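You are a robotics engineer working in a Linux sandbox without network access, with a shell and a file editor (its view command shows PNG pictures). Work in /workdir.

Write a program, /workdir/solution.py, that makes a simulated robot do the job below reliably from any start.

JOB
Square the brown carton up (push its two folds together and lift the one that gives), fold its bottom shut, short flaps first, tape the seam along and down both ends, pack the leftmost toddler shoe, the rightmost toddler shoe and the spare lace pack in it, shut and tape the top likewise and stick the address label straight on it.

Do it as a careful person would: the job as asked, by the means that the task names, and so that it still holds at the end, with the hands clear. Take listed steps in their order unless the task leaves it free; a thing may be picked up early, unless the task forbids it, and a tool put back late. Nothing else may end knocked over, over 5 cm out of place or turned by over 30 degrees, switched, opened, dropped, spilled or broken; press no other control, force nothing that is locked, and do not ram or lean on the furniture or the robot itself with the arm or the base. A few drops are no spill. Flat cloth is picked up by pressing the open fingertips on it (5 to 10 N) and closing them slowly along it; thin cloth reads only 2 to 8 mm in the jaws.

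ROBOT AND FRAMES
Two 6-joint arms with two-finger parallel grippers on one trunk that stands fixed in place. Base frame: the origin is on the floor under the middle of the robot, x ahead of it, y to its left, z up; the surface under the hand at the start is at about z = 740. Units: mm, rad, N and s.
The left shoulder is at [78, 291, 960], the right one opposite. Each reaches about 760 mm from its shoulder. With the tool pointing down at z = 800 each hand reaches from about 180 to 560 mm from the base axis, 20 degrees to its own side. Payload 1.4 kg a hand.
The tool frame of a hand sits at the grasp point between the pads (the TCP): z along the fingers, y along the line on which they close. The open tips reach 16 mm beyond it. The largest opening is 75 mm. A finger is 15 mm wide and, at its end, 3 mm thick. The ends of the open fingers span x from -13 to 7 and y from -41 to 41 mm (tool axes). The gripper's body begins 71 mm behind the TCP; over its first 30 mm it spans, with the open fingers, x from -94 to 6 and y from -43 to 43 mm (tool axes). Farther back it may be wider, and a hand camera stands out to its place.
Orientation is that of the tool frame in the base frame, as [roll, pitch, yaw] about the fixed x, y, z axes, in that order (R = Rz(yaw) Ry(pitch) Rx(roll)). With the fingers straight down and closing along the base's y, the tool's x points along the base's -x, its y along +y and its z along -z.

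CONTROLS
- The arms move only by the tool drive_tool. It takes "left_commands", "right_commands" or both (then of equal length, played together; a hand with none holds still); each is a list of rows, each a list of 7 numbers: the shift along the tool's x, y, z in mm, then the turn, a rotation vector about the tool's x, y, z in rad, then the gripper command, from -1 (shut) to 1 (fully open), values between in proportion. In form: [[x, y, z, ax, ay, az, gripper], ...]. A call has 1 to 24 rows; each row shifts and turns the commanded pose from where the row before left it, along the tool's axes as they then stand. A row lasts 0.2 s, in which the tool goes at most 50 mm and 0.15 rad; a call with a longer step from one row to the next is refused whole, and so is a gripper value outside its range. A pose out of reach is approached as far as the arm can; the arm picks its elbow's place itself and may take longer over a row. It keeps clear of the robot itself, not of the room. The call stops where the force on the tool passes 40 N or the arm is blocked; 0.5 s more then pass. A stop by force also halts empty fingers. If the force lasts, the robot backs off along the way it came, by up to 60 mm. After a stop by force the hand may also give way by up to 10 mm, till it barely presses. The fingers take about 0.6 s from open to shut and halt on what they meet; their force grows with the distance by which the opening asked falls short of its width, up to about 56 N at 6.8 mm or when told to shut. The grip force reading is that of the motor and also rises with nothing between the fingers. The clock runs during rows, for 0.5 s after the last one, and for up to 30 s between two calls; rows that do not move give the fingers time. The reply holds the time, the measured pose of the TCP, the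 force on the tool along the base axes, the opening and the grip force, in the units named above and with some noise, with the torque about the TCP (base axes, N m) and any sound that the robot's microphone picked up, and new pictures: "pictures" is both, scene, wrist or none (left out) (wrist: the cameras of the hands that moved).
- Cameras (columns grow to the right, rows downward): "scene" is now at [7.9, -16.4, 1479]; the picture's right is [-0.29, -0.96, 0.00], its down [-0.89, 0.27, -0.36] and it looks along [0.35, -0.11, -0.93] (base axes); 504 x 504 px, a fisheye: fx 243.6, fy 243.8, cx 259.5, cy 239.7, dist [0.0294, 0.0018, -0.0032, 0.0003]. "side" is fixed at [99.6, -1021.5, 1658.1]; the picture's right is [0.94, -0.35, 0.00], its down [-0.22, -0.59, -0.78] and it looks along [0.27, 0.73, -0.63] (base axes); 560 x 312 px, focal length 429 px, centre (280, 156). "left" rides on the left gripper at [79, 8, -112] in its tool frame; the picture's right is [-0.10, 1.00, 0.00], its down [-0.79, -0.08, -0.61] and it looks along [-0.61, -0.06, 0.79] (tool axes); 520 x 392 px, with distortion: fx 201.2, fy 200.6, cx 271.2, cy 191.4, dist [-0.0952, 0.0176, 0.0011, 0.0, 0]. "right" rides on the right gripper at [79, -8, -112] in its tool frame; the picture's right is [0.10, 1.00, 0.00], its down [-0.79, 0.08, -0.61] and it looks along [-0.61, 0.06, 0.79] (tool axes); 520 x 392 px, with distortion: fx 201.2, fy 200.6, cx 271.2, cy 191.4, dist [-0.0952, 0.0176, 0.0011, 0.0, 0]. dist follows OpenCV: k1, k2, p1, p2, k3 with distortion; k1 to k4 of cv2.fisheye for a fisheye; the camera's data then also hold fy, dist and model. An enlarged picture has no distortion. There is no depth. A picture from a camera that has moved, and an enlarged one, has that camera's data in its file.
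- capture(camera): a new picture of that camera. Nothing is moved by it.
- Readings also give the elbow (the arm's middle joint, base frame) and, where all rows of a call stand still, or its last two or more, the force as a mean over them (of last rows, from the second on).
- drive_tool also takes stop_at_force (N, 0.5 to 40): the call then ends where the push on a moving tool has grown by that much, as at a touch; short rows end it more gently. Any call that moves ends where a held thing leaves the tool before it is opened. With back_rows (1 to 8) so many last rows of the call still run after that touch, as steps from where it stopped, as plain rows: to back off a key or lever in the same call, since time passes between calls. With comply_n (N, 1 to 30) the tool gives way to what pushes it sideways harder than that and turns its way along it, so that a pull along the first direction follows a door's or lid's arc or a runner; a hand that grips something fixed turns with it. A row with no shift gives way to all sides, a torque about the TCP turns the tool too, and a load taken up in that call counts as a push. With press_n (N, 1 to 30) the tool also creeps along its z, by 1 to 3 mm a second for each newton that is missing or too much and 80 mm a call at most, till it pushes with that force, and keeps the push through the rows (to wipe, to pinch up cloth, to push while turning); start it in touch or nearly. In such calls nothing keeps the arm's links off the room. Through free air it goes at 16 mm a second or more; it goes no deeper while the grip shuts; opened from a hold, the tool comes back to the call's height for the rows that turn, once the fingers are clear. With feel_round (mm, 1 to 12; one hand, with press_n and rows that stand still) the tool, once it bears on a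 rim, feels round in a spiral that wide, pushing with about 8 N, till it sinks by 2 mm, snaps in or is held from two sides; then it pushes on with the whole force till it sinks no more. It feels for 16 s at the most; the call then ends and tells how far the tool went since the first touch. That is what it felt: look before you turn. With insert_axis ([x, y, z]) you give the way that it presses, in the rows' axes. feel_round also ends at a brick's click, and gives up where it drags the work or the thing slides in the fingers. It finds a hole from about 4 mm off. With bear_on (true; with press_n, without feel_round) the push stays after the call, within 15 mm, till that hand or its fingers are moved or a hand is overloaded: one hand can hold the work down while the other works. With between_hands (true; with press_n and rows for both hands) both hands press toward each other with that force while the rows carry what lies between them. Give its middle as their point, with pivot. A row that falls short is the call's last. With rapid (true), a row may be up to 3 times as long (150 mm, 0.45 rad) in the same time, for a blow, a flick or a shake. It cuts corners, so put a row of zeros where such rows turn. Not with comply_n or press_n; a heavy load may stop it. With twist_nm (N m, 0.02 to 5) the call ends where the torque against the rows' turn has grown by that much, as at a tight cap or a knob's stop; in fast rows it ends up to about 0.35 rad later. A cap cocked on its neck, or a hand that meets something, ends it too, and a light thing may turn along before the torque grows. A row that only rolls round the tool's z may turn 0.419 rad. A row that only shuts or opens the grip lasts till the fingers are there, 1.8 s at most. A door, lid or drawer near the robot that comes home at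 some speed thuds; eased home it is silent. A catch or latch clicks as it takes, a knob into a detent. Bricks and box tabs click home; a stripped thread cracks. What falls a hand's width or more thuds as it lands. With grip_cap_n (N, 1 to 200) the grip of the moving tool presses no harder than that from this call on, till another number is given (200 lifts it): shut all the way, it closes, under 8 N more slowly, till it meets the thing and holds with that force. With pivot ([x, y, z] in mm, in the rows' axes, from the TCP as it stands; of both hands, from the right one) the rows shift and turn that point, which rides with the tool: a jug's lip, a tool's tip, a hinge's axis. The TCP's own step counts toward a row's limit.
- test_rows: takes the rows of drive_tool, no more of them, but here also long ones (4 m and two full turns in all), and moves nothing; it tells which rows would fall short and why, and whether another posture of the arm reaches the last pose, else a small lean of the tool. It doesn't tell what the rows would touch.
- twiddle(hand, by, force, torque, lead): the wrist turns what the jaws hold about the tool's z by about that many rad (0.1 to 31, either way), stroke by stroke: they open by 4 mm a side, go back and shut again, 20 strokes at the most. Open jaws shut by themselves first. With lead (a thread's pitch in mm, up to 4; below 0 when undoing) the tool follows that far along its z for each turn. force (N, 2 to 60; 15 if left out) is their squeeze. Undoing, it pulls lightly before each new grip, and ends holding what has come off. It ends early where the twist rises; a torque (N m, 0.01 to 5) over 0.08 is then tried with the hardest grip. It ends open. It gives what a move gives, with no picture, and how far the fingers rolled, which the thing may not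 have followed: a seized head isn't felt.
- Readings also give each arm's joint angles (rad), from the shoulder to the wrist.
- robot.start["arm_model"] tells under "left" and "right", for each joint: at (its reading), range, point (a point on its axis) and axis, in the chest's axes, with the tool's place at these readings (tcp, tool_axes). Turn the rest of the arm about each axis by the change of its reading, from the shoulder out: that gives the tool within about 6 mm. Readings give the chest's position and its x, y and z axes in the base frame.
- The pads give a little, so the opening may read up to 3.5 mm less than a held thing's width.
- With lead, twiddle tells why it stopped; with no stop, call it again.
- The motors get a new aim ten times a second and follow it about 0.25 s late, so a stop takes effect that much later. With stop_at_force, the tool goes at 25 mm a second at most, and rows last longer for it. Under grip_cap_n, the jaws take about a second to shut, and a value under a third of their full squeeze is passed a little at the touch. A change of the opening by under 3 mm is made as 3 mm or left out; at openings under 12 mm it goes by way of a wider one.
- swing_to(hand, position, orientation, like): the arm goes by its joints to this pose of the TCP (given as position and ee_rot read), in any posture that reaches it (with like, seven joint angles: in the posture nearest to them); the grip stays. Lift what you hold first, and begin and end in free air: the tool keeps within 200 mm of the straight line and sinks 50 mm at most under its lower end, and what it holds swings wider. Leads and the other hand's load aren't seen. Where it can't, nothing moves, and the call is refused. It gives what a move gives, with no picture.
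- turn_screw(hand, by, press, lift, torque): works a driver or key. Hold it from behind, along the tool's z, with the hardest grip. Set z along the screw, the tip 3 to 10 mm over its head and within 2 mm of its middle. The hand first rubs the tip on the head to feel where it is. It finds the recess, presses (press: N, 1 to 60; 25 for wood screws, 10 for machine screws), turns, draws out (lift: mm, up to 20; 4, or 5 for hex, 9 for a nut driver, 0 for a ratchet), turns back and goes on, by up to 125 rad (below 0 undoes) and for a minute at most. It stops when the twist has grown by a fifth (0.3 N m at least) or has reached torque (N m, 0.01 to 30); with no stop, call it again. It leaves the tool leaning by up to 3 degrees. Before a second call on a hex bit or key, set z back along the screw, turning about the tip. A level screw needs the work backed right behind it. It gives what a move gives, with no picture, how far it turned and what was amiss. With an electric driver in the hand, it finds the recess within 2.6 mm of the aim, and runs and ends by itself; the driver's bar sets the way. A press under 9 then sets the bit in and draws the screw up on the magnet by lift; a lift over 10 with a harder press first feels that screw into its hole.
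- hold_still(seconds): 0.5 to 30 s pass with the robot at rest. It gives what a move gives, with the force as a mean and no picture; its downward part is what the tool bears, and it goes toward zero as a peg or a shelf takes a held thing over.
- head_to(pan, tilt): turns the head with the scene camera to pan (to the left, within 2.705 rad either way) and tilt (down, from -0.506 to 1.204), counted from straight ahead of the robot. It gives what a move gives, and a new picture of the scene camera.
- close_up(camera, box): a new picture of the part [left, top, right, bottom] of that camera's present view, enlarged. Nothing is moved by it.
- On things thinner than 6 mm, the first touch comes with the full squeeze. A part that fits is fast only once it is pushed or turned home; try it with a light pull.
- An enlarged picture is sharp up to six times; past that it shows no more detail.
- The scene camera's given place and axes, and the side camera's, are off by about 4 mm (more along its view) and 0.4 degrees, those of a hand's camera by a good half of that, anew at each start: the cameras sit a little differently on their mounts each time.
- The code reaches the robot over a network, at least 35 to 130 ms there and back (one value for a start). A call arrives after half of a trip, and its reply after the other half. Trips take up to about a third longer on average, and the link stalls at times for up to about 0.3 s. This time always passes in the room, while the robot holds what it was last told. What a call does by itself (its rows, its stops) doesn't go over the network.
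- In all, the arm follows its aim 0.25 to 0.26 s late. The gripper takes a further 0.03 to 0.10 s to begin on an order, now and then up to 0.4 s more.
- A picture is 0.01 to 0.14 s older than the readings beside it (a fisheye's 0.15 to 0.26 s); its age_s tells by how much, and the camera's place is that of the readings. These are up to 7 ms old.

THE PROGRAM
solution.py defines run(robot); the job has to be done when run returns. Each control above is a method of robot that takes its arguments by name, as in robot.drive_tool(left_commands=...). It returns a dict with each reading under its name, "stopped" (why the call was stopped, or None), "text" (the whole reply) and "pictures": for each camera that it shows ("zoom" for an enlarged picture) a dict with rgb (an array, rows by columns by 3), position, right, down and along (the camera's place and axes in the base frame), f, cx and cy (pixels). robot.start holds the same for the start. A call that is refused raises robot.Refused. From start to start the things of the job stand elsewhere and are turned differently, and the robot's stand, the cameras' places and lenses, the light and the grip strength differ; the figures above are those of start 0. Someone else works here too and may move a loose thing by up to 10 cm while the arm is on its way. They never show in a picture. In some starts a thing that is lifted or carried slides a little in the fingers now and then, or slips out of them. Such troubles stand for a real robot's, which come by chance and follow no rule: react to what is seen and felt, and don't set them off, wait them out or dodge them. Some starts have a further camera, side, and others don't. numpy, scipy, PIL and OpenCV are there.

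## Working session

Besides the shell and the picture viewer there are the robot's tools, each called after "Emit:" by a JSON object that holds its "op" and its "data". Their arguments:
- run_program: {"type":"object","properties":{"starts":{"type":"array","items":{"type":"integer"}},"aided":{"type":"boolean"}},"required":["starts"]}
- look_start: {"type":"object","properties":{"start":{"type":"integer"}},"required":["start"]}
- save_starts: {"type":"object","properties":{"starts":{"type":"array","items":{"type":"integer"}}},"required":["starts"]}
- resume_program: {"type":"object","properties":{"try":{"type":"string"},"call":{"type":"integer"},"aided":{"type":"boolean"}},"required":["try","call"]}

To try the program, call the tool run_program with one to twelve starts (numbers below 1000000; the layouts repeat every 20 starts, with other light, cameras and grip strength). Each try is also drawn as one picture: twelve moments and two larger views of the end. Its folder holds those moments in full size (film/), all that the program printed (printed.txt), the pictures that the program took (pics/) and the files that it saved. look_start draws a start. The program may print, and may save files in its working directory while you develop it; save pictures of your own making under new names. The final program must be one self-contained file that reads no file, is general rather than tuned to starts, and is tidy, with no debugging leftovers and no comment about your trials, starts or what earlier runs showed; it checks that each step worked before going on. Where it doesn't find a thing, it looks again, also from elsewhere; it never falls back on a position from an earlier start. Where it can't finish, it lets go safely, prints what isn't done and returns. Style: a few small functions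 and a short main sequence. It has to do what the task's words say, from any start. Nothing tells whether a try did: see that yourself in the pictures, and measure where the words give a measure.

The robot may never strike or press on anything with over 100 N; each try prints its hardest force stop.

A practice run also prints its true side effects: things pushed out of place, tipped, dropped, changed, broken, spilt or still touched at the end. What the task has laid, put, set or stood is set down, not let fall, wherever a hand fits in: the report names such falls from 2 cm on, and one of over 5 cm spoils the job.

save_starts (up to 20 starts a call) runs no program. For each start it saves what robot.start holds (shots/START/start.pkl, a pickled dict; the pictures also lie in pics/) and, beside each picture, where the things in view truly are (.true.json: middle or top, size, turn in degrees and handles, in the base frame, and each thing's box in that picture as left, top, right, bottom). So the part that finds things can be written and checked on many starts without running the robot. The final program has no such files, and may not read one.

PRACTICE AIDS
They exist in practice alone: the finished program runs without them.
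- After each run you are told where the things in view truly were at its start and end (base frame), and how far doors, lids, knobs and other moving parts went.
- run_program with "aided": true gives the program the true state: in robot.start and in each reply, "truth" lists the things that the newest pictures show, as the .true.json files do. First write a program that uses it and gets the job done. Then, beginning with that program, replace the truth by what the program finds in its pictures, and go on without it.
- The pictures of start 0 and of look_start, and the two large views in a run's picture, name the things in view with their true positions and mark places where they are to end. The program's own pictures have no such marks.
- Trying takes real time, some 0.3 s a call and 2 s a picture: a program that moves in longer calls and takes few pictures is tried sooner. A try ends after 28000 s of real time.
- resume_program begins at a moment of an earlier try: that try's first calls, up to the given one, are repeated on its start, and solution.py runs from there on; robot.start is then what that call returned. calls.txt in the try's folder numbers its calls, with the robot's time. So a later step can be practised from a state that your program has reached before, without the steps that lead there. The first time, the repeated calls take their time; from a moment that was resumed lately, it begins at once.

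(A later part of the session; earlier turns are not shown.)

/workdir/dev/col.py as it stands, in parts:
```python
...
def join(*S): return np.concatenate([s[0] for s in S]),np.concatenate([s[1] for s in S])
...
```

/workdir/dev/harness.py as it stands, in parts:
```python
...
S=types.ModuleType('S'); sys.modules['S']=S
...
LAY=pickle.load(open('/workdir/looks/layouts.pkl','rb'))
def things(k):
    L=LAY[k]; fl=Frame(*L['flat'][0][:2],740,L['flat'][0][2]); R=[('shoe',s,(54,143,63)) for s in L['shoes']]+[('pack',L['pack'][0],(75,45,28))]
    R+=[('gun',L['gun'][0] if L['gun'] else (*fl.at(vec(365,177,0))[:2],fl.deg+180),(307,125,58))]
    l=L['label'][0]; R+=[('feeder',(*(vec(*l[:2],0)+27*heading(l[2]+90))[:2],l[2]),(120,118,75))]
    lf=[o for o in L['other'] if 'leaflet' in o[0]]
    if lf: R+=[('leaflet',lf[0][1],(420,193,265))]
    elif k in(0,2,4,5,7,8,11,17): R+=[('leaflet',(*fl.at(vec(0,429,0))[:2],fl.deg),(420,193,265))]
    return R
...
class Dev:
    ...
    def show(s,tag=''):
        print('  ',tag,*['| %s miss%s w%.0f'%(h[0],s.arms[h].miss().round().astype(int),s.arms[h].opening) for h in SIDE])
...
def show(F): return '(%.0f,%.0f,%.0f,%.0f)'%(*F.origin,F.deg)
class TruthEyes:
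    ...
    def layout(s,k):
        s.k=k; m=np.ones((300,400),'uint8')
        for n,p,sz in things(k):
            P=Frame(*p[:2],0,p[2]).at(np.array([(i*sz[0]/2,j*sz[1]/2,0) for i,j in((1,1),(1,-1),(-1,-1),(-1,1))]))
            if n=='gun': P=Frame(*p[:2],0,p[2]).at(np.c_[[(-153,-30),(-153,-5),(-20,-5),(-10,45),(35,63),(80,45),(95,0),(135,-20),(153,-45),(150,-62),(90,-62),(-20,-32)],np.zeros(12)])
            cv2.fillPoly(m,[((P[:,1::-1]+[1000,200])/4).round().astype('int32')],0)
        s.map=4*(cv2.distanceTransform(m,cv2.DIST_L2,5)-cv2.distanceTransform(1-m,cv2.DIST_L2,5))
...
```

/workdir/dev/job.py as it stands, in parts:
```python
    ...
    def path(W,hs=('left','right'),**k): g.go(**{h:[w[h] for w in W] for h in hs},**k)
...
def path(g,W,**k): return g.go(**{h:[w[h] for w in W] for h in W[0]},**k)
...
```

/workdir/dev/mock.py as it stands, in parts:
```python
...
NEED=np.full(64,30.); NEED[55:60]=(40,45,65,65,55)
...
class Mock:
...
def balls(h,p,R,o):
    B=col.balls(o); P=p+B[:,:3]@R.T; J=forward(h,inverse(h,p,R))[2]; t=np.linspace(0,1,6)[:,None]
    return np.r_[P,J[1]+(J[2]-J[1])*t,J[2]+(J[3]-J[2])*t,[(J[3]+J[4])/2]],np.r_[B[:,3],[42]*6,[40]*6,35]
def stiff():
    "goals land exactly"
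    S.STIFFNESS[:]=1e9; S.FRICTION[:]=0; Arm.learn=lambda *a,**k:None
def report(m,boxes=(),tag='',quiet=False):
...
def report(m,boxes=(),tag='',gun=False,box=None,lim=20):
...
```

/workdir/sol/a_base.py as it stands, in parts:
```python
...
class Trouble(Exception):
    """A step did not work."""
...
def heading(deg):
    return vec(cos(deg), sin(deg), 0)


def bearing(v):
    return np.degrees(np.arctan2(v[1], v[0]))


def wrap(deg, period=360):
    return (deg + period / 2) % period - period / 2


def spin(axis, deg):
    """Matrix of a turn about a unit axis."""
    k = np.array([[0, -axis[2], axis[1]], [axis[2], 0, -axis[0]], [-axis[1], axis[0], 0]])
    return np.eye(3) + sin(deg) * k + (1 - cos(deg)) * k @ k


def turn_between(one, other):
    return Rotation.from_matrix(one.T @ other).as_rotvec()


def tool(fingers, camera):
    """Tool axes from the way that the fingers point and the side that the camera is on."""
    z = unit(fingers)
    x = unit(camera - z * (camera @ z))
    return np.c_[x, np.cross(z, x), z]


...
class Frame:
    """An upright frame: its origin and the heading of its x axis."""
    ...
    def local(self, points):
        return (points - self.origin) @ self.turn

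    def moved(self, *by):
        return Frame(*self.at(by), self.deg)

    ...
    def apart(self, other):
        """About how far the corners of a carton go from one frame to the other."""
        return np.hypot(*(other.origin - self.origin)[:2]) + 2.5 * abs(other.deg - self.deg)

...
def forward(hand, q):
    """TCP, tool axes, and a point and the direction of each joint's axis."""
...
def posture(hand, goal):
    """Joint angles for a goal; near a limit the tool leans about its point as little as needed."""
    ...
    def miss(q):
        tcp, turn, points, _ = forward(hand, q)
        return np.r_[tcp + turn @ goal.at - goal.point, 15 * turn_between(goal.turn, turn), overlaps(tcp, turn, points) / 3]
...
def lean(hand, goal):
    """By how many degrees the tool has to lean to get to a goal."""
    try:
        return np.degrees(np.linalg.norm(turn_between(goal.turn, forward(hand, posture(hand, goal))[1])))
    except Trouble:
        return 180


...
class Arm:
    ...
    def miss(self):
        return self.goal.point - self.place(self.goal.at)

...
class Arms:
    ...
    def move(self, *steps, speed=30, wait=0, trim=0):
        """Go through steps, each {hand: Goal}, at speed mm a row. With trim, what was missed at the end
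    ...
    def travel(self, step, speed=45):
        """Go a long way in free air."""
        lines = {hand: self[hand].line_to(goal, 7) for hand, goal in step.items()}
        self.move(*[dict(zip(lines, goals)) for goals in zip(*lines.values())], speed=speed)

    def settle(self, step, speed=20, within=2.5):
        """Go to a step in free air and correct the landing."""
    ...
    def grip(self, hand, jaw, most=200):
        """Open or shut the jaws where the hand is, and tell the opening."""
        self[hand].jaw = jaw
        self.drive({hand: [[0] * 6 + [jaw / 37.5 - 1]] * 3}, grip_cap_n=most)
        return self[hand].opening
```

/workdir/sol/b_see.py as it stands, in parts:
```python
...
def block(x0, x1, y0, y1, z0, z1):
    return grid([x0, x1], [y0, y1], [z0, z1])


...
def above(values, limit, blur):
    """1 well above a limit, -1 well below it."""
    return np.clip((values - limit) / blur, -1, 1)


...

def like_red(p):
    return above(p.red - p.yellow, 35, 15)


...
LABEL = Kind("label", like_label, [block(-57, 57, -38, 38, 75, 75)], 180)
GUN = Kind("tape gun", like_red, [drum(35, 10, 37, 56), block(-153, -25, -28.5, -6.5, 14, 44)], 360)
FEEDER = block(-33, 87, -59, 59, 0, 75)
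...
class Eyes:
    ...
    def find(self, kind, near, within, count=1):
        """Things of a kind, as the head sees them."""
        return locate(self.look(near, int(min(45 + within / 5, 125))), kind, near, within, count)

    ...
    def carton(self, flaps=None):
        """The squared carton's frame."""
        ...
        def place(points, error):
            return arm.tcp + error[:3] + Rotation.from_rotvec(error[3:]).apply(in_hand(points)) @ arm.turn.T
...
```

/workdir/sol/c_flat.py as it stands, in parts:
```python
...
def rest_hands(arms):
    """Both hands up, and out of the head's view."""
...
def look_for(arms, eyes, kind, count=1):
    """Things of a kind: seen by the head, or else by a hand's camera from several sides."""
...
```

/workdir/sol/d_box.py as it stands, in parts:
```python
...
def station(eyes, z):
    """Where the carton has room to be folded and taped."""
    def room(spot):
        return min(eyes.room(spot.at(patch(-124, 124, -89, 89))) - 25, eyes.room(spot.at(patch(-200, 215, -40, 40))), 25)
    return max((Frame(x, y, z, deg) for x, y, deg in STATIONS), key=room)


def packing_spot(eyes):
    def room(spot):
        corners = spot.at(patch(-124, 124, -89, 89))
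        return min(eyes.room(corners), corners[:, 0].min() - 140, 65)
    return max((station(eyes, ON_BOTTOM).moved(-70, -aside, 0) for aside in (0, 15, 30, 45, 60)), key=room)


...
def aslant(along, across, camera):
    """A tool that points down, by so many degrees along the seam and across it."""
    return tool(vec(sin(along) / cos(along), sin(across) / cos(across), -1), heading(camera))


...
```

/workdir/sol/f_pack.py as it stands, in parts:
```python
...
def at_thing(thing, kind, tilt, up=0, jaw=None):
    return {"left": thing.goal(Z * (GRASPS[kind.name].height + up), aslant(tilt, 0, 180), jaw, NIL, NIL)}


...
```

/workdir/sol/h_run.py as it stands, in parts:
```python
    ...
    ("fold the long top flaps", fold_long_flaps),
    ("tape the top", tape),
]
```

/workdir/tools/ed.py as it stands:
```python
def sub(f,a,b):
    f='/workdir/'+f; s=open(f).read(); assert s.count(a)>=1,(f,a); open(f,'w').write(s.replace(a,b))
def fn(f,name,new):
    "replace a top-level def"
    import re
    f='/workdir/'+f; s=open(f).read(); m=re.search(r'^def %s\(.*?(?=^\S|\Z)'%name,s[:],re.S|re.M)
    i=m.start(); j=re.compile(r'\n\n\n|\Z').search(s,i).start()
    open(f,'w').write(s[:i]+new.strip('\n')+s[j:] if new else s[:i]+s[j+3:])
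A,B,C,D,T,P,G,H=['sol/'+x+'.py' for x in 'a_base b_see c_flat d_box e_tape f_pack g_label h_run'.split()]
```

View /workdir/v/a.png

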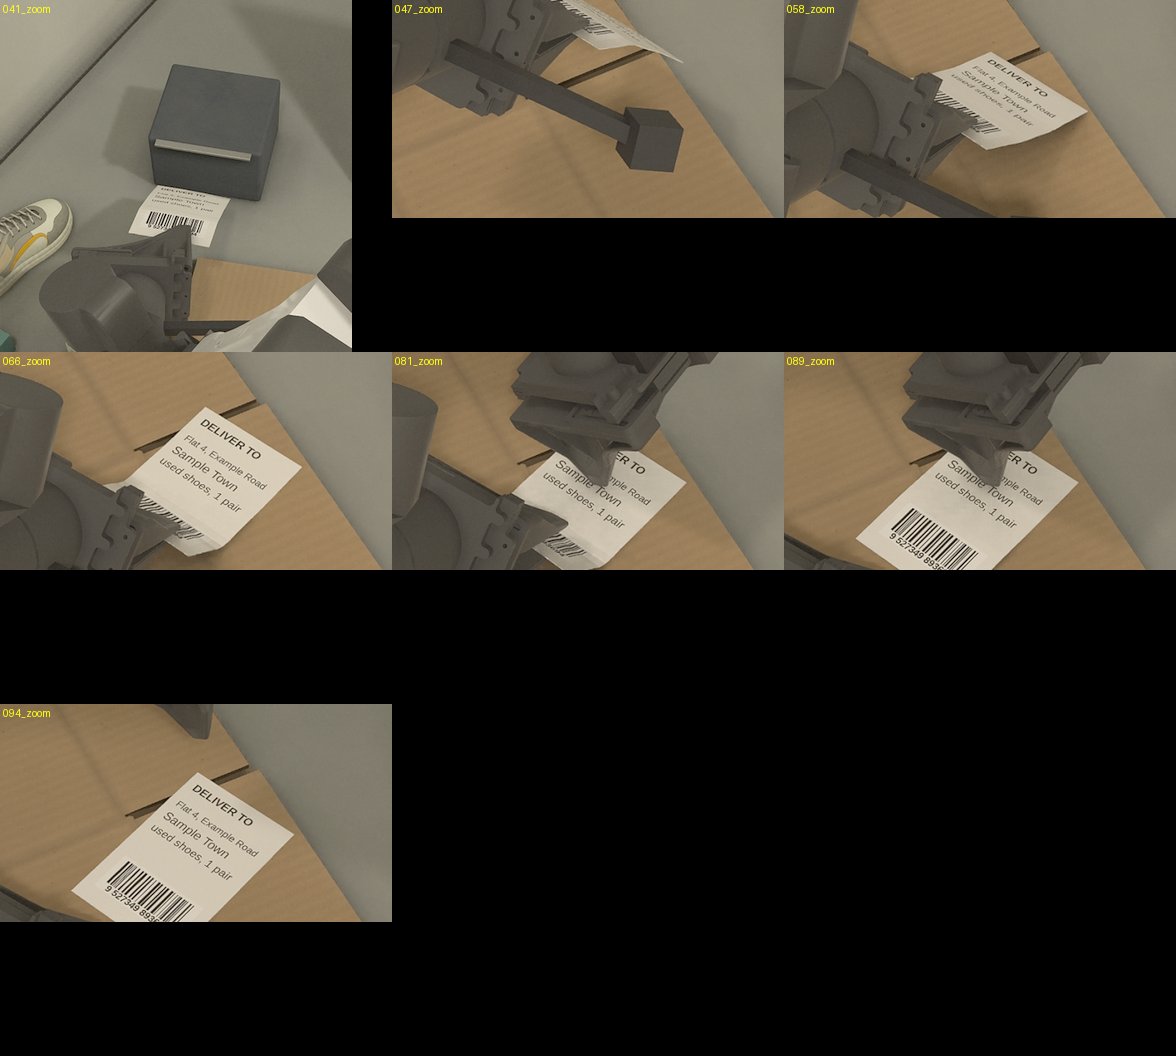

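```bash
cd /workdir; cat > /tmp/q.py <<'E'
import sys; sys.path.insert(0,'/workdir/dev')
from harness import *
def fr(p,o):
    u=bearing(vec(*p[:2],0)-SHOULDER['left']); return Frame(*p[:2],740,u+wrap(p[2]+o-u,180))
for k in range(20):
    L=LAY[k]; e=TruthEyes(None); e.layout(k); sh=sorted(L['shoes'],key=lambda s:-s[1]); box=packing_spot(e); o=[]
    for kind,F,x,y,up in((SHOE,fr(sh[0],90),45,36,0),(SHOE,fr(sh[1],90),45,-36,0),(PACK,fr(L['pack'][0],0),72,0,42)):
        R={t:[round(lean('left',at_thing(p,kind,t)['left'])) for p in(F,F.moved(0,0,72),box.moved(x,y,FLOOR+up),box.moved(x,0,FLOOR+150))] for t in GRASPS[kind.name].tilts}
        t=min(R,key=lambda t:max(3,*R[t])); o+=['%d %s'%(t,R[t] if max(R[t])>2 else '')]
        if kind is SHOE and R[t][0]>5: o+=[str([(dx,t,round(lean('left',at_thing(F.moved(dx,0,12),kind,t)['left']))) for dx in(-20,-40) for t in(44,52)])]
    print(k,show(box),' | '.join(o))
E
python /tmp/q.py
```

```text
0 (357,-108,794,-48) 28  | 28  | 40 
1 (383,-128,794,-48) 28 [0, 0, 0, 3] | 28 [0, 0, 0, 3] | 40 
2 (325,-204,794,-58) 36 [0, 0, 0, 3] | 36 [0, 0, 0, 3] | 44 
3 (383,-128,794,-48) 28 [0, 0, 0, 3] | 28 [0, 0, 0, 3] | 40 
4 (372,-138,794,-48) 44  | 36  | 40 
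5 (325,-204,794,-58) 36 [0, 0, 0, 3] | 36 [0, 0, 0, 3] | 44 
6 (354,-165,794,-51) 36  | 36  | 40 
7 (383,-128,794,-48) 28 [0, 0, 0, 3] | 28 [0, 0, 0, 3] | 44 
8 (338,-196,794,-58) 44 [2, 4, 0, 0] | 36 [1, 3, 0, 2] | 44 
9 (354,-165,794,-51) 44 [18, 19, 0, 0] | [(-20, 44, 13), (-20, 52, 7), (-40, 44, 9), (-40, 52, 3)] | 44 [6, 8, 0, 0] | [(-20, 44, 3), (-20, 52, 0), (-40, 44, 1), (-40, 52, 0)] | 40 
10 (402,-59,794,-41) 28  | 28  | 40 
11 (350,-178,794,-55) 44  | 36  | 40 
12 (383,-128,794,-48) 44 [32, 31, 0, 0] | [(-20, 44, 27), (-20, 52, 22), (-40, 44, 22), (-40, 52, 17)] | 44 [4, 6, 0, 0] | 44 
13 (402,-59,794,-41) 28  | 28  | 25 [15, 0, 0, 3]
14 (402,-59,794,-41) 28  | 28  | 40 
15 (383,-128,794,-48) 28 [0, 0, 0, 3] | 28 [0, 0, 0, 3] | 40 
16 (363,-104,794,-41) 28  | 28  | 40 
17 (383,-128,794,-48) 28 [0, 0, 0, 3] | 28 [0, 0, 0, 3] | 40 
18 (402,-59,794,-41) 28  | 28  | 40 
19 (374,-112,794,-45) 28  | 28  | 40 
```

```bash
cd /workdir; cat > sol/g_label.py <<'E'


# ---------------------------------------------------------------- the label
# The label's frame is at its middle, with x from its free end toward the feeder.

Hold = namedtuple("Hold", "hand skew pitch")
HOLDS = [Hold(hand, skew, pitch) for hand, skews in (("left", (0, -15, 15, 30)), ("right", (15, 30, 45)))
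         for pitch in (15, 24, 34) for skew in skews]


def at_label(label, hold, x, up, jaw=None, push=0):
    turn = spin(Y, hold.pitch) @ tool(heading(hold.skew), heading(hold.skew - 90))
    return {hold.hand: label.goal(vec(x, 0, up), turn, jaw, push * X, vec(-3, 0, 16))}


def label_hold(box, label):
    """The first way to take the label that is within reach and clear of the carton."""
    def fault(hold):
        goals = [at_label(label, hold, x, 0)[hold.hand] for x in (-25, -90)]
        worst = max(lean(hold.hand, goal) for goal in goals)
        for goal in goals:
            corners = goal.point + (np.r_[HAND_CORNERS, [-WRIST_TO_TCP]] - goal.at) @ goal.turn.T
            worst += max(0, 45 - (abs(box.local(corners)) - [124, 89, TOP]).max(1).min()) / 2
        return max(worst, 2)
    return min(HOLDS, key=fault)


def take_label(arms, eyes, box):
    """Feel for the feeder with the lower finger, pinch the label's free end and draw it off."""
    label = look_for(arms, eyes, LABEL).moved(0, 0, 78)
    hold = label_hold(box, label)
    print("  ", hold)
    arms.travel(at_label(label, hold, -110, 120, 46))
    arms.settle(at_label(label, hold, -85, 0))
    spy(hold.hand)
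    arms.move(at_label(label, hold, -45, 0), speed=8, trim=3)
    arms.move(at_label(label, hold, -20, 0, push=0.5), speed=5, wait=1, trim=1e-3)
    x = label.local(arms[hold.hand].place(vec(-3, 0, 16)))[0] - 2 - 23 * sin(hold.pitch)
    print("   touch", arms[hold.hand].miss() @ label.turn)
    spy(hold.hand)
    arms.settle(at_label(label, hold, x, 0), speed=5)
    arms.grip(hold.hand, 0)
    arms.move(*[at_label(label, hold, x - back, up) for back, up in ((15, 5), (40, 14), (90, 45), (110, 130))], speed=8)
    return hold


def presser(box, hand, x, up, press=0, jaw=44):
    """Open fingertips on the label."""
    turn = aslant(-22, 0, 180) if hand == "right" else aslant(10, 0, 180)
    return {hand: box.goal(vec(x, 0, TOP + up), turn, jaw, -press * Z, vec(-3, 0, 16))}


def stick_label(arms, eyes):
    """Let the hanging end touch down, lay the rest after it, and hold it down while the finger comes off."""
    box = eyes.carton(SHUT)
    hold = take_label(arms, eyes, box)._replace(pitch=38)
    top, other = box.moved(0, 0, TOP), "right" if hold.hand == "left" else "left"
    arms.travel(at_label(top, hold, 0, 135), 20)
    arms.settle(at_label(top, hold, 0, 105), speed=10)
    spy(hold.hand)
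    spy("label")
    arms.move(*[at_label(top, hold, x, up) for x, up in ((0, 70), (-10, 50), (-18, 30), (-24, 14))], speed=6)
    spy("label")
    arms.travel(presser(box, other, 45, 110))
    arms.settle(presser(box, other, 38, 30))
    arms.move(presser(box, other, 38, 0), presser(box, other, 38, 0, 8), speed=6)
    arms.move(at_label(top, hold, -26, 20, 14), speed=4, wait=2)
    arms.move(at_label(top, hold, -45, 20), at_label(top, hold, -90, 28), speed=5)
    spy("label")
    arms.move(at_label(top, hold, -170, 100))
    arms.move(presser(box, other, 38, 0), presser(box, other, 38, 25), speed=8)
    rest_hands(arms)
    spy("label")
E
PYTHONPATH=tools python - <<'E'
from ed import *
sub(H,'''    ("tape the top", tape),
''','''    ("tape the top", tape),
    ("stick the label on", stick_label),
''')
E
cat > tools/t_label.py <<'E'
import sys; sys.path.insert(0,'/workdir/dev')
from mock import *
_p=S.posture; worst={}
def post(h,g,*a):
    q=_p(h,g,*a)
    if on[0]: worst[h]=max(worst.get(h,0),round(np.degrees(np.linalg.norm(turn_between(g.turn,forward(h,q)[1])))))
    return q
S.posture=post; on=[1]
_h=S.label_hold; got=[]
def lh(*a):
    on[0]=0; got.append(_h(*a)); on[0]=1; return got[-1]
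S.label_hold=lh
stiff(); S.print=lambda *a,**k:None; Arm.strain=lambda s:NIL; Arms.grip=lambda s,h,j,m=0:.3
for k in map(int,sys.argv[1:]):
    m=Mock(); arms=Arms(m); e=TruthEyes(None); e.layout(k); e.carton=lambda f=0:e.box; rest_hands(arms); m.log=[]; e.box=station(e,ON_BOTTOM); l=LAY[k]['label'][0]
    T=[t for t in things(k) if t[0] not in('shoe','pack','feeder')]
    S.look_for=lambda *a:Frame(*l[:2],740,l[2]+90)
    try: worst.clear(); stick_label(arms,e); report(m,T,'%d %s '%(k,tuple(got[-1]))+str({h[0]:v for h,v in worst.items() if v>3}),lim=25)
    except Trouble as x: print(k,got[-1],x)
E
python tools/t_label.py `seq 0 19`
```

```text
0 ('left', 0, 15) {'r': 11} hands 17@12 ql 20@18 qr 20@10
1 ('left', 0, 15) {'r': 13} hands 17@12 ql 20@18 qr 20@10
2 ('left', -15, 15) {'r': 8} hands 15@11 ql 20@18 qr 20@10
3 ('left', -15, 15) {'r': 13} hands 15@11 ql 20@18 qr 20@10
4 ('left', 0, 15) {'r': 13} hands 17@12 ql 20@18 qr 20@10
5 ('left', -15, 15) {'r': 8} hands 15@11 ql 20@18 qr 20@10
6 ('left', -15, 34) {'r': 11} hands 15@11 ql 20@6 qr 20@10
7 ('left', 0, 15) {'r': 13} hands 17@12 ql 20@18 qr 20@10
8 ('right', 15, 15) {'r': 8, 'l': 44} hands -119@16 ql 20@12 qr 20@18
9 ('right', 45, 34) {'r': 18, 'l': 40} hands -73@16 ql 20@10 qr 20@5
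10 ('left', 0, 15) {'r': 18} hands 15@11 ql 20@18 qr 20@10
11 ('left', 15, 15) {'r': 9} hands 17@12 ql 20@18 qr 20@10
12 ('right', 30, 15) {'l': 37} hands -89@15 ql 20@10 qr 23@18
13 ('left', -15, 24) {'r': 18} hands 15@12 ql 20@18 qr 20@10
14 ('left', -15, 34) {'r': 18} hands 15@12 ql 20@18 qr 20@10
15 ('left', -15, 34) {'r': 13} hands 15@11 ql 20@18 qr 20@10
16 ('left', -15, 15) {'r': 18} hands 15@12 ql 20@18 qr 20@10
17 ('left', 0, 15) {'r': 13} hands 17@12 ql 20@18 qr 20@10
18 ('left', 0, 15) {'r': 18} hands 15@11 ql 20@18 qr 20@10
19 ('left', 0, 15) {'r': 15} hands 16@12 ql 20@18 qr 20@10
```

```bash
cd /workdir; PYTHONPATH=tools python - <<'E'
from ed import *
fn(G,'presser','''
def presser(box, hand, x, up, press=0):
    """Fingertips on the label."""
    turn, jaw = (aslant(0, 25, -90), 30) if hand == "right" else (aslant(36, -46, -170), 0)
    return {hand: box.goal(vec(x, 10 * SIDE[hand], TOP + 3 + up), turn, jaw, -press * Z)}
''')
sub(G,"arms.move(at_label(top, hold, -170, 100))","arms.move(at_label(top.moved(0, 50 * SIDE[hold.hand], 0), hold, -100, 70))")
sub(G,"return max(worst, 2)","return max(worst, 4)")
E
python tools/t_label.py 0 2 8 9 10 11 12 14
```

```text
0 ('left', 0, 15) {} hands -9@12 ql 20@18
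2 ('left', -15, 15) {} hands -9@12 ql 20@18
8 ('right', 15, 15) {'l': 24} hands -59@11 ql 20@10
9 ('right', 45, 34) {'r': 18, 'l': 18} hands -18@11 ql 20@10 qr 20@5
10 ('left', 0, 15) {} hands -9@12 ql 20@18
11 ('left', 15, 15) {} hands -9@12 ql 20@18
12 ('right', 30, 15) {'l': 15} hands -44@11 ql 20@11
14 ('left', 0, 34) {} hands -9@12 ql 20@18
```

```bash
cd /workdir; cat > /tmp/q.py <<'E'
import sys; sys.path.insert(0,'/workdir/dev')
from mock import *
import itertools
def B(h,g): p,R=forward(h,posture(h,g))[:2]; return balls(h,p,R,g.jaw or 0)
def gap(L,R): return col.apart((L[0],L[1]+NEED[-len(L[1]):]),R)
boxes=[Frame(x,y,ON_BOTTOM,d) for x,y,d in(STATIONS[0],STATIONS[3],STATIONS[5])]
for hand,holds,bs,opts in(('right',[Hold('left',0,38),Hold('left',-15,38),Hold('left',15,38)],boxes,itertools.product((45,),(0,),(-15,-5),(0,12,25),(-90,-135,180,-45))),
   ('left',[Hold('right',15,38),Hold('right',45,38)],[boxes[0],Frame(410,-210,ON_BOTTOM,-51)],itertools.product((-20,30),(20,62),(20,36),(-46,-58),(-170,-120,140)))):
    H=[[B(h.hand,at_label(b.moved(0,0,TOP),h,-26,20,14)[h.hand]) for h in holds] for b in bs]; o=[]
    for x,y,a,c,cam in opts:
        G=[b.goal(vec(x,y,TOP+3),aslant(a,c,cam),0) for b in bs]; l=max(lean(hand,g) for g in G)
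        if l>30: continue
        o+=[(round(min(gap(*(k,B(hand,g))[::1 if hand=='right' else -1]) for g,K in zip(G,H) for k in K)),round(l),x,y,a,c,cam)]
    print(hand,*sorted(o)[::-1][:12],sep='\n')
E
python /tmp/q.py
```

```text
right
(31, 0, 45, 0, -15, 25, -90)
(31, 0, 45, 0, -15, 12, -90)
(30, 5, 45, 0, -15, 0, -90)
(30, 0, 45, 0, -15, 25, -135)
(30, 0, 45, 0, -15, 12, -135)
(28, 6, 45, 0, -15, 0, -135)
(26, 0, 45, 0, -5, 25, -90)
(26, 0, 45, 0, -5, 25, -135)
(26, 0, 45, 0, -5, 12, -90)
(26, 0, 45, 0, -5, 12, -135)
(25, 1, 45, 0, -5, 0, -135)
(25, 0, 45, 0, -5, 0, -90)
left
(28, 26, 30, 62, 20, -58, 140)
(27, 16, 30, 62, 36, -58, 140)
(20, 17, -20, 62, 20, -58, 140)
(20, 7, -20, 62, 36, -58, 140)
(15, 23, 30, 62, 20, -46, 140)
(15, 10, 30, 62, 36, -46, 140)
(5, 19, -20, 62, 20, -58, -170)
(5, 13, -20, 62, 20, -46, 140)
(5, 9, -20, 62, 36, -58, -170)
(3, 0, -20, 62, 36, -46, 140)
(-2, 28, 30, 62, 20, -58, -170)
(-3, 18, 30, 62, 36, -58, -170)
```

```bash
cd /workdir; PYTHONPATH=tools python - <<'E'
from ed import *
fn(G,'presser','''
def presser(top, hand, x, up, press=0):
    """A fingertip on top of the carton."""
    y, turn = (0, aslant(-12, 18, -120)) if hand == "right" else (56, aslant(42, -52, 140))
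    return {hand: top.goal(vec(x, y, 3 + up), turn, 0, -press * Z)}
''')
sub(G,"presser(box, other","presser(top, other")
sub(B,'''def like_red(p):''','''def like_paper(p):
    return -above(p.warm, 32, 8)


def like_red(p):''')
sub(B,'''GUN = Kind(''','''STUCK = Kind("stuck label", like_paper, [block(-57, 57, -38, 38, 2 * TOP, 2 * TOP)], 180)
GUN = Kind(''')
open('/workdir/'+G,'a').write('''

def smooth_label(arms, eyes):
    found = eyes.find(STUCK, eyes.box.origin, 90)
    if not found:
        raise Trouble("the label isn't on the carton")
    arms.travel(presser(found[0], "right", 40, 2 * TOP + 60))
    for y in (0, -22, 22):
        strip = found[0].moved(0, y, 2 * TOP)
        arms.move(*[presser(strip, "right", *step) for step in ((38, 20), (38, 0, 4), (-42, 0, 4), (-42, 20))], speed=10)
    rest_hands(arms)
    spy("label")
''')
sub(H,'''stick_label),
''','''stick_label),
    ("smooth the label down", smooth_label),
''')
E
python tools/t_label.py 0 8 9 12
```

```text
0 ('left', 0, 15) {} hands 8@12 ql 20@18
8 ('right', 15, 15) {'l': 21} hands -10@10 ql 20@10
9 ('right', 45, 34) {'r': 18, 'l': 15} ql 20@10 qr 20@5
12 ('right', 30, 15) {'l': 13} hands 20@10 ql 20@12
```

Emit:
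{"op": "run_program", "data": {"starts": [21,24,27,30], "aided": true}}

```text
start 21: the program ran to its end; ended at 520 s after 270 calls; force stops 0; side effects: none; picture: runs/087_start21/film.png
truly, at the start (base frame, mm): toddler shoe middle [593.0, 121.0, 771.0], turned -120.0 degrees; brown carton inside top [451.0, -115.0, 828.0], turned -148.0 degrees; toddler shoe middle [548.0, 36.0, 771.0], turned -142.0 degrees; spare lace pack middle [519.0, 246.0, 754.0], turned -28.0 degrees; address label middle [738.0, 28.0, 815.0], turned -142.0 degrees; brown carton back bottom flap middle [281.0, -163.0, 752.0], turned to 0.0 degrees (shut 90.0, open 0.0); brown carton right bottom flap middle [253.0, -185.0, 745.0], turned to -0.0 degrees (shut 90.0, open 0.0); brown carton back wall middle [331.0, -243.0, 752.0], turned to 178.0 degrees (shut 90.0, open 0.0); brown carton front bottom flap middle [425.0, -73.0, 742.0], turned to 0.0 degrees (shut 90.0, open 0.0); brown carton back top flap middle [381.0, -323.0, 752.0], turned to 0.0 degrees (shut 90.0, open 0.0); brown carton left bottom flap middle [457.0, -58.0, 749.0], turned to 0.0 degrees (shut 90.0, open 0.0); brown carton left wall middle [505.0, -134.0, 749.0], turned to 2.0 degrees (shut 90.0, open 0.0); brown carton front top flap middle [525.0, -233.0, 742.0], turned to 0.0 degrees (shut 90.0, open 0.0); brown carton left top flap middle [552.0, -211.0, 749.0], turned to 0.0 degrees (shut 90.0, open 0.0)
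truly, at the end (base frame, mm): brown carton middle [370.0, -198.0, 876.0], turned -37.0 degrees; toddler shoe middle [593.0, 121.0, 771.0], turned -120.0 degrees; brown carton inside top [422.0, -129.0, 921.0], turned -37.0 degrees; toddler shoe middle [548.0, 36.0, 771.0], turned -142.0 degrees; spare lace pack middle [519.0, 246.0, 754.0], turned -28.0 degrees; address label middle [738.0, 28.0, 815.0], turned -142.0 degrees; red tape gun middle [323.0, -560.0, 769.0], turned 38.0 degrees; shoe wipe middle [149.0, -724.0, 747.0], its own corners [[143.0, -716.0, 749.0], [143.0, -727.0, 744.0], [155.0, -735.0, 746.0], [156.0, -727.0, 741.0]], 49% lying open; brown carton left wall middle [327.0, -58.0, 876.0], turned to 87.8 degrees (shut 90.0, open 0.0); brown carton left bottom flap middle [360.0, -85.0, 918.0], turned to 96.6 degrees (shut 90.0, open 0.0); brown carton front bottom flap middle [396.0, -164.0, 927.0], turned to 90.3 degrees (shut 90.0, open 0.0); brown carton front top flap middle [370.0, -198.0, 783.0], turned to 0.9 degrees (shut 90.0, open 0.0)
truly, parts that move: brown carton back bottom flap turns from 90 (shut) to 0 (open) degrees: 0 at the start, -27.9 to 90.3 on the way, 90.3 at the end; brown carton right bottom flap turns from 90 (shut) to 0 (open) degrees: -0 at the start, -1.9 to 160 on the way, 91.4 at the end; brown carton back wall turns from 90 (shut) to 0 (open) degrees: 178 at the start, 45 to 178 on the way, 92.2 at the end; brown carton front bottom flap turns from 90 (shut) to 0 (open) degrees: 0 at the start, -2.8 to 90.5 on the way, 90.3 at the end; brown carton back top flap turns from 90 (shut) to 0 (open) degrees: 0 at the start, -2.8 to 3 on the way, 1.4 at the end; brown carton left bottom flap turns from 90 (shut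) to 0 (open) degrees: 0 at the start, 0 to 164.2 on the way, 96.6 at the end; brown carton left wall turns from 90 (shut) to 0 (open) degrees: 2 at the start, 2 to 135 on the way, 87.8 at the end; brown carton front top flap turns from 90 (shut) to 0 (open) degrees: 0 at the start, -0.1 to 4.4 on the way, 0.9 at the end
   z label err [-0. -5. -0.]  q1.25/0.65
== 0look_round: call 8 t6
   span 16.5 -23.766268394078907
   box (356,-162,829,-87) th88 
== 1square_up: call 48 t112
   ! 57 left hand out of reach, approached as far as the arm can: row 1 (row 1: the arm can't take that pose from this posture; short by 0.0 mm and 0.052 rad)
   box (422,-168,876,-48) th73  ERR [6. 2.] 0
== 2stand_up: call 61 t141
   box (422,-168,876,-48) th73 
   box (414,-196,878,-37) th82 bb-8
   box (431,-188,877,-45) th89 bb-8 lb21 q1.00/0.78
    > (428,-189,880,-44) th89 bb-8 lb163
== 3fold_left_flap: call 93 t199
   box (422,-186,876,-44) th88 bb-8 lb93
    > (420,-185,876,-44) th88 bb-8 lb93 rb101
    > (420,-194,877,-40) th91 bb-8 lb164 rb160
== 4fold_right_flap: call 121 t244
   box (414,-194,876,-42) th88 lb98 rb92
   box (415,-191,877,-42) th88 lb98 rb92
   box (426,-181,878,-47) th89 lb98 rb92
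    > (419,-194,884,-50) th88 bb80 lb101 rb92
    > (422,-190,876,-49) th91 bb45 lb98 rb92
== 5roll_flap: call 138 t280
   box (421,-190,876,-49) th91 lb98 rb92
   box (428,-187,877,-48) th89 bb44 lb98 rb92 q1.00/0.80
    > (435,-184,878,-47) th89 bb44 fb80 lb98 rb92
    > (437,-183,876,-46) th88 bb44 fb45 lb98 rb92
== 6roll_flap: call 153 t313
   box (437,-183,876,-46) th88 fb45 rb92
   r tape gun err [-11. -11.  -2.] 
    > (435,-184,876,-46) th88 bb87 fb90 lb98 rb92
   roller off 6 err 7 m0.65
   ! 232 heard: snap
    > (434,-185,876,-46) th88 bb90 fb90 lb98 rb92
    > (434,-185,876,-46) th88 bb90 fb90 lb98 rb92
    > (434,-185,876,-46) th88 bb90 fb90 lb98 rb92
   box (435,-185,876,-46) th88 fb90 rb92
   tape 1.0
== 7tape: call 251 t485
    > c [ 435. -184.  877.] phi -0 b -0
    > c [ 392. -144.  876.] phi -0 b 0
    > c [ 392. -144.  876.] phi -0 b 0
    > c [ 392. -144.  876.] phi -0 b 0
   box (424,-131,876,-37) th88 fb90 lb97 ERR [10. -9.] -1
   tape 1.0
TROUBLE the carton hasn't swung round
    > (424,-131,876,-37) th88 fb90 lb97

start 24: the program ran to its end; ended at 578 s after 297 calls; force stops 0; side effects: none; picture: runs/087_start24/film.png
truly, at the start (base frame, mm): toddler shoe middle [625.0, 13.0, 771.0], turned -142.0 degrees; brown carton inside top [355.0, -106.0, 828.0], turned -145.0 degrees; toddler shoe middle [551.0, -38.0, 771.0], turned -148.0 degrees; spare lace pack middle [563.0, 138.0, 754.0], turned -80.0 degrees; address label middle [675.0, -147.0, 815.0], turned -145.0 degrees; brown carton back bottom flap middle [187.0, -162.0, 752.0], turned to 0.0 degrees (shut 90.0, open 0.0); brown carton back wall middle [241.0, -239.0, 752.0], turned to 178.0 degrees (shut 90.0, open 0.0); brown carton front bottom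 flap middle [327.0, -66.0, 742.0], turned to 0.0 degrees (shut 90.0, open 0.0); brown carton left bottom flap middle [359.0, -49.0, 749.0], turned to 0.0 degrees (shut 90.0, open 0.0); brown carton left wall middle [409.0, -123.0, 749.0], turned to 2.0 degrees (shut 90.0, open 0.0); brown carton back top flap middle [294.0, -317.0, 752.0], turned to 0.0 degrees (shut 90.0, open 0.0); brown carton front top flap middle [434.0, -220.0, 742.0], turned to 0.0 degrees (shut 90.0, open 0.0); brown carton left top flap middle [460.0, -197.0, 749.0], turned to 0.0 degrees (shut 90.0, open 0.0)
truly, at the end (base frame, mm): brown carton middle [328.0, -190.0, 786.0], turned 132.0 degrees; toddler shoe middle [625.0, 13.0, 771.0], turned -142.0 degrees; brown carton inside top [401.0, -125.0, 790.0], turned 132.0 degrees; toddler shoe middle [559.0, -36.0, 771.0], turned -159.0 degrees; spare lace pack middle [563.0, 138.0, 754.0], turned -80.0 degrees; address label middle [675.0, -147.0, 815.0], turned -146.0 degrees; red tape gun middle [100.0, -547.0, 769.0], turned 34.0 degrees; brown carton front top flap middle [295.0, -220.0, 868.0], turned to 1.2 degrees (shut 90.0, open 0.0); shoe wipe middle [-105.0, -617.0, 747.0], its own corners [[-107.0, -607.0, 749.0], [-111.0, -618.0, 744.0], [-103.0, -629.0, 746.0], [-99.0, -622.0, 741.0]], 49% lying open; brown carton right top flap middle [269.0, -76.0, 907.0], turned to 1.1 degrees (shut 90.0, open 0.0); brown carton left top flap middle [430.0, -256.0, 907.0], turned to 1.3 degrees (shut 90.0, open 0.0); brown carton right wall middle [301.0, -46.0, 828.0], turned to 87.8 degrees (shut 90.0, open 0.0); yellow tub middle [-69.0, -777.0, 767.0], turned -55.0 degrees
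truly, parts that move: brown carton back bottom flap turns from 90 (shut) to 0 (open) degrees: 0 at the start, -10.9 to 81.7 on the way, 44.5 at the end; brown carton back wall turns from 90 (shut) to 0 (open) degrees: 178 at the start, 45 to 178 on the way, 92.2 at the end; brown carton front bottom flap turns from 90 (shut) to 0 (open) degrees: 0 at the start, 0 to 90.3 on the way, 60.6 at the end; brown carton left bottom flap turns from 90 (shut) to 0 (open) degrees: 0 at the start, 0 to 159 on the way, 89.8 at the end; brown carton left wall turns from 90 (shut) to 0 (open) degrees: 2 at the start, 2 to 135 on the way, 87.8 at the end; brown carton back top flap turns from 90 (shut) to 0 (open) degrees: 0 at the start, -1.1 to 17.1 on the way, 4.4 at the end; brown carton front top flap turns from 90 (shut) to 0 (open) degrees: 0 at the start, -9.4 to 1.3 on the way, 1.2 at the end; brown carton left top flap turns from 90 (shut) to 0 (open) degrees: 0 at the start, 0 to 2.2 on the way, 1.3 at the end
   z tape gun err [ 69.  23. -10.]  q0.40/0.00
   z tape gun err [ 68.  23. -10.]  q0.40/0.00
   r tape gun err [14. 21. -1.] 
== 0look_round: call 11 t9
   span 16.5 -20.4870643049951
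   box (328,-199,828,-94) th87 
== 1square_up: call 55 t123
   box (410,-203,876,-43) th83 
== 2stand_up: call 69 t154
   box (414,-200,877,-38) th80 
   box (431,-183,876,-49) th90 lb21 q1.00/0.74
    > (436,-188,880,-47) th88 lb159
== 3fold_left_flap: call 100 t209
   box (428,-184,876,-47) th88 lb91
    > (426,-184,876,-43) th90 lb91 rb94
    > (441,-188,876,-43) th92 fb14 lb158 rb146
== 4fold_right_flap: call 128 t253
   box (439,-190,876,-43) th90 
   box (430,-198,876,-40) th88 lb94 rb82
   box (424,-185,877,-48) th88 lb94 rb82
    > (442,-172,884,-45) th92 bb82 bt9 lb94 rb89
    > (438,-180,876,-45) th90 bb42 lb94 rb86
== 5roll_flap: call 146 t289
   box (439,-180,876,-45) th89 
   box (422,-190,877,-43) th91 bb42 fb6 lb94 rb85
   box (430,-184,877,-49) th92 bb42 fb5 lb94 rb85
    > (433,-182,878,-52) th89 bb39 fb86 lb93 rb90
    > (426,-192,876,-52) th89 bb39 fb48 lb93 rb88
== 6roll_flap: call 164 t324
   box (426,-193,876,-52) th89 fb48 rb88
   r tape gun err [21.  6. -0.] 
    > (438,-186,876,-52) th90 bb44 fb80 ft-5 lb93 rb89
   roller off 12 err 2 m0.67
    > (503,-138,874,-63) th91 bb77 bt17 fb90 ft-7 lb93 rb90
    > (490,-143,876,-63) th90 bb46 fb53 lb93 rb88
    > (490,-143,876,-63) th90 bb46 fb53 lb93 rb88
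   box (489,-144,876,-64) th90  ERR [2. 3.] 3
   tape 0.0
== 7tape: call 262 t514
   box (489,-144,876,-64) th90  ERR [2. 3.] 2
    > c [ 501. -138.  893.] phi -0 b -15
    > c [ 444. -124.  960.] phi 85 b -30
    > c [ 419. -190.  916.] phi 118 b -6
    > c [ 438. -206.  874.] phi 97 b -4
   box (435,-200,864,0) th90 fb52 lb91 ERR [7. 3.] -47
   tape 0.0
== 8turn_on_end: call 280 t549
    > c [ 439. -189.  871.] phi 93 b 3
    > c [ 406. -118.  822.] phi -180 b 7
   box (382,-137,828,-48) th88  ERR [ 14. -16.] -11 q1.00/0.76
   tape 0.0
TROUBLE the carton hasn't turned
    > (382,-137,828,-48) th88

start 27: the program ran to its end; ended at 125 s after 59 calls; force stops 0; side effects: none; picture: runs/087_start27/film.png
truly, at the start (base frame, mm): toddler shoe middle [590.0, 62.0, 771.0], turned -132.0 degrees; brown carton inside top [347.0, -106.0, 828.0], turned -135.0 degrees; toddler shoe middle [527.0, -2.0, 771.0], turned -138.0 degrees; spare lace pack middle [679.0, 78.0, 754.0], turned 140.0 degrees; address label middle [669.0, -86.0, 815.0], turned -135.0 degrees; brown carton back wall middle [260.0, -259.0, 752.0], turned to 178.0 degrees (shut 90.0, open 0.0); brown carton back top flap middle [327.0, -324.0, 752.0], turned to 0.0 degrees (shut 90.0, open 0.0); brown carton front top flap middle [446.0, -203.0, 742.0], turned to 0.0 degrees (shut 90.0, open 0.0); brown carton left wall middle [404.0, -112.0, 749.0], turned to 2.0 degrees (shut 90.0, open 0.0); brown carton back bottom flap middle [193.0, -193.0, 752.0], turned to 0.0 degrees (shut 90.0, open 0.0); brown carton left top flap middle [468.0, -176.0, 749.0], turned to 0.0 degrees (shut 90.0, open 0.0); brown carton front bottom flap middle [312.0, -72.0, 742.0], turned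 to 0.0 degrees (shut 90.0, open 0.0); brown carton left bottom flap middle [340.0, -49.0, 749.0], turned to 0.0 degrees (shut 90.0, open 0.0); red tape gun middle [187.0, -582.0, 769.0], turned 45.0 degrees; carton leaflet middle [625.0, -499.0, 873.0], turned -135.0 degrees; label feeder middle [687.0, -104.0, 777.0], turned -135.0 degrees
truly, at the end (base frame, mm): brown carton middle [344.0, -224.0, 742.0], turned -53.0 degrees; toddler shoe middle [590.0, 62.0, 771.0], turned -132.0 degrees; brown carton inside top [309.0, -251.0, 828.0], turned -53.0 degrees; toddler shoe middle [549.0, 24.0, 771.0], turned -141.0 degrees; spare lace pack middle [679.0, 78.0, 754.0], turned 140.0 degrees; address label middle [669.0, -86.0, 815.0], turned -135.0 degrees; brown carton back bottom flap middle [359.0, -398.0, 836.0], turned to -9.1 degrees (shut 90.0, open 0.0); brown carton back wall middle [433.0, -342.0, 829.0], turned to 150.6 degrees (shut 90.0, open 0.0); brown carton back top flap middle [508.0, -286.0, 829.0], turned to 0.5 degrees (shut 90.0, open 0.0); brown carton left wall middle [316.0, -186.0, 787.0], turned to 29.4 degrees (shut 90.0, open 0.0); brown carton left bottom flap middle [244.0, -240.0, 788.0], turned to -1.0 degrees (shut 90.0, open 0.0); brown carton front bottom flap middle [269.0, -280.0, 743.0], turned to 1.1 degrees (shut 90.0, open 0.0); brown carton left top flap middle [388.0, -132.0, 788.0], turned to -0.9 degrees (shut 90.0, open 0.0); brown carton front top flap middle [419.0, -167.0, 742.0], turned to 0.8 degrees (shut 90.0, open 0.0); carton leaflet middle [625.0, -499.0, 873.0], turned -135.0 degrees; red tape gun middle [187.0, -582.0, 769.0], turned 45.0 degrees
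truly, parts that move: brown carton back wall turns from 90 (shut) to 0 (open) degrees: 178 at the start, 45 to 178 on the way, 150.6 at the end; brown carton back top flap turns from 90 (shut) to 0 (open) degrees: 0 at the start, 0 to 0.5 on the way, 0.5 at the end; brown carton front top flap turns from 90 (shut) to 0 (open) degrees: 0 at the start, 0 to 4.4 on the way, 0.8 at the end; brown carton left wall turns from 90 (shut) to 0 (open) degrees: 2 at the start, 2 to 135 on the way, 29.4 at the end; brown carton back bottom flap turns from 90 (shut) to 0 (open) degrees: 0 at the start, -22 to 5 on the way, -9.1 at the end; brown carton left top flap turns from 90 (shut) to 0 (open) degrees: 0 at the start, -3.5 to 1.5 on the way, -0.9 at the end; brown carton front bottom flap turns from 90 (shut) to 0 (open) degrees: 0 at the start, -0.2 to 1.1 on the way, 1.1 at the end; brown carton left bottom flap turns from 90 (shut) to 0 (open) degrees: 0 at the start, -1 to 1.3 on the way, -1 at the end
   z label err [1. 1. 1.]  q1.32/0.63
   z tape gun err [-68.  10.  50.]  q0.75/0.00
   z tape gun err [-66.  13.  54.]  q0.75/0.00
   r tape gun err [  3. -16.  -1.] 
== 0look_round: call 11 t8
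   span 16.5 -24.002518887199926
   box (325,-114,829,-93) th87 
== 1square_up: call 39 t86
   box (389,-283,786,-53) th31 bb-9 ERR [-68. -43.] -2
== 2stand_up: call 53 t116
   box (389,-283,786,-53) th31 bb-9 ERR [-69. -43.] -3
TROUBLE the right hand missed the flap
    > (389,-283,786,-53) th31 bb-9

start 30: the program ran to its end; ended at 514 s after 267 calls; force stops 0; side effects: none; picture: runs/087_start30/film.png
truly, at the start (base frame, mm): brown carton middle [375.0, -5.0, 742.0], turned -102.0 degrees; toddler shoe middle [574.0, 270.0, 771.0], turned -112.0 degrees; brown carton inside top [331.0, 4.0, 828.0], turned -102.0 degrees; toddler shoe middle [498.0, 157.0, 771.0], turned -126.0 degrees; spare lace pack middle [444.0, 300.0, 754.0], turned -126.0 degrees; address label middle [642.0, 90.0, 815.0], turned -144.0 degrees; brown carton front bottom flap middle [283.0, 14.0, 742.0], turned to 0.0 degrees (shut 90.0, open 0.0); brown carton left bottom flap middle [294.0, 48.0, 749.0], turned to 0.0 degrees (shut 90.0, open 0.0); brown carton back bottom flap middle [247.0, -152.0, 752.0], turned to 0.0 degrees (shut 90.0, open 0.0); brown carton left wall middle [382.0, 29.0, 749.0], turned to 2.0 degrees (shut 90.0, open 0.0); brown carton back wall middle [339.0, -171.0, 752.0], turned to 178.0 degrees (shut 90.0, open 0.0); brown carton right bottom flap middle [243.0, -187.0, 745.0], turned to -0.0 degrees (shut 90.0, open 0.0); brown carton right wall middle [331.0, -206.0, 745.0], turned to 2.0 degrees (shut 90.0, open 0.0); brown carton front top flap middle [466.0, -25.0, 742.0], turned to 0.0 degrees (shut 90.0, open 0.0); brown carton left top flap middle [470.0, 10.0, 749.0], turned to 0.0 degrees (shut 90.0, open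 0.0); brown carton back top flap middle [431.0, -191.0, 752.0], turned to 0.0 degrees (shut 90.0, open 0.0)
truly, at the end (base frame, mm): brown carton middle [387.0, -139.0, 876.0], turned -39.0 degrees; toddler shoe middle [574.0, 270.0, 771.0], turned -112.0 degrees; brown carton inside top [441.0, -72.0, 921.0], turned -39.0 degrees; toddler shoe middle [498.0, 157.0, 771.0], turned -126.0 degrees; spare lace pack middle [444.0, 300.0, 754.0], turned -126.0 degrees; address label middle [642.0, 90.0, 815.0], turned -144.0 degrees; shoe wipe middle [118.0, -632.0, 747.0], its own corners [[113.0, -623.0, 749.0], [113.0, -635.0, 744.0], [125.0, -642.0, 746.0], [126.0, -634.0, 741.0]], 49% lying open; brown carton left wall middle [349.0, 4.0, 876.0], turned to 88.6 degrees (shut 90.0, open 0.0); red tape gun middle [355.0, -401.0, 769.0], turned 37.0 degrees; brown carton left bottom flap middle [381.0, -24.0, 919.0], turned to 95.0 degrees (shut 90.0, open 0.0); yellow tub middle [214.0, -766.0, 767.0], turned -33.0 degrees; brown carton left top flap middle [349.0, 3.0, 787.0], turned to 1.0 degrees (shut 90.0, open 0.0); unlaced sneaker middle [18.0, -801.0, 800.0], turned 147.0 degrees; brown carton back bottom flap middle [472.0, -41.0, 927.0], turned to 90.3 degrees (shut 90.0, open 0.0); brown carton back wall middle [500.0, -7.0, 876.0], turned to 91.4 degrees (shut 90.0, open 0.0)
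truly, parts that move: brown carton front bottom flap turns from 90 (shut) to 0 (open) degrees: 0 at the start, -1.1 to 90.5 on the way, 90.3 at the end; brown carton left bottom flap turns from 90 (shut) to 0 (open) degrees: 0 at the start, 0 to 163.4 on the way, 95 at the end; brown carton back bottom flap turns from 90 (shut) to 0 (open) degrees: 0 at the start, -25.4 to 90.4 on the way, 90.3 at the end; brown carton left wall turns from 90 (shut) to 0 (open) degrees: 2 at the start, 2 to 135 on the way, 88.6 at the end; brown carton back wall turns from 90 (shut) to 0 (open) degrees: 178 at the start, 45 to 178 on the way, 91.4 at the end; brown carton right bottom flap turns from 90 (shut) to 0 (open) degrees: -0 at the start, -2.5 to 159.6 on the way, 91.9 at the end; brown carton right wall turns from 90 (shut) to 0 (open) degrees: 2 at the start, 2 to 135 on the way, 88.6 at the end; brown carton front top flap turns from 90 (shut) to 0 (open) degrees: 0 at the start, -0.2 to 1.5 on the way, 1.5 at the end
== 0look_round: call 8 t6
   span 16.5 -2.4336465319858576
   span 18.5 -22.960336787569474
   box (321,-29,829,-93) th89 
== 1square_up: call 46 t111
   box (321,-29,829,-93) th89  ERR [ 7. -4.] -1
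   box (431,-92,876,-41) th74 bb-7
== 2stand_up: call 58 t141
   box (442,-120,877,-32) th82 bb-7
   box (459,-110,877,-40) th89 bb-7 lb21 q1.00/0.75
    > (459,-111,880,-37) th87 bb-7 lb163
== 3fold_left_flap: call 90 t199
   box (452,-111,876,-38) th88 bb-7 lb106
    > (449,-111,876,-38) th88 bb-7 lb92 rb101
    > (452,-113,876,-36) th88 bb-7 lb162 rb160
== 4fold_right_flap: call 118 t244
   box (448,-114,876,-38) th88 bb-7 lb102
   box (448,-115,877,-38) th88 lb96 rb92
   box (450,-110,877,-41) th88 lb96 rb91
    > (451,-109,878,-41) th89 bb82 lb96 rb91
    > (453,-106,876,-41) th89 bb46 lb96 rb91
== 5roll_flap: call 136 t280
   box (453,-106,876,-41) th88 lb96
   box (450,-109,877,-40) th88 bb46 lb96 rb91 q1.00/0.79
   box (456,-107,876,-42) th88 bb46 lb96 rb91 q1.00/0.80
    > (458,-105,876,-42) th89 bb46 fb83 lb96 rb91
    > (460,-105,876,-42) th88 bb46 fb46 lb96 rb91
== 6roll_flap: call 153 t314
   box (458,-106,876,-43) th90 lb96 ERR [ 2. -0.] 2
   box (458,-106,876,-43) th90 lb96 ERR [ 2. -1.] 2
   r tape gun err [-5. -9. -1.] 
    > (460,-104,876,-42) th89 bb89 fb90 lb96 rb91
   roller off 9 err 10 m0.66
   ! 231 heard: snap
    > (460,-106,876,-42) th89 bb90 fb90 lb96 rb92
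    > (459,-106,876,-42) th88 bb90 fb90 lb96 rb92
    > (459,-106,876,-42) th88 bb90 fb90 lb96 rb92
   box (458,-107,876,-43) th90 lb96 ERR [ 3. -0.] 2
   tape 1.0
== 7tape: call 248 t480
   box (458,-107,876,-43) th90 lb96
    > c [ 456. -108.  876.] phi -0 b 0
    > c [425. -88. 876.] phi -0 b 0
    > c [425. -88. 876.] phi -0 b 0
    > c [425. -88. 876.] phi -0 b 0
   box (443,-73,876,-39) th89 bb90 lb95 ERR [  9. -18.] -2
   tape ####
TROUBLE the carton hasn't swung round
    > (443,-73,876,-39) th89 bb90 lb95
```

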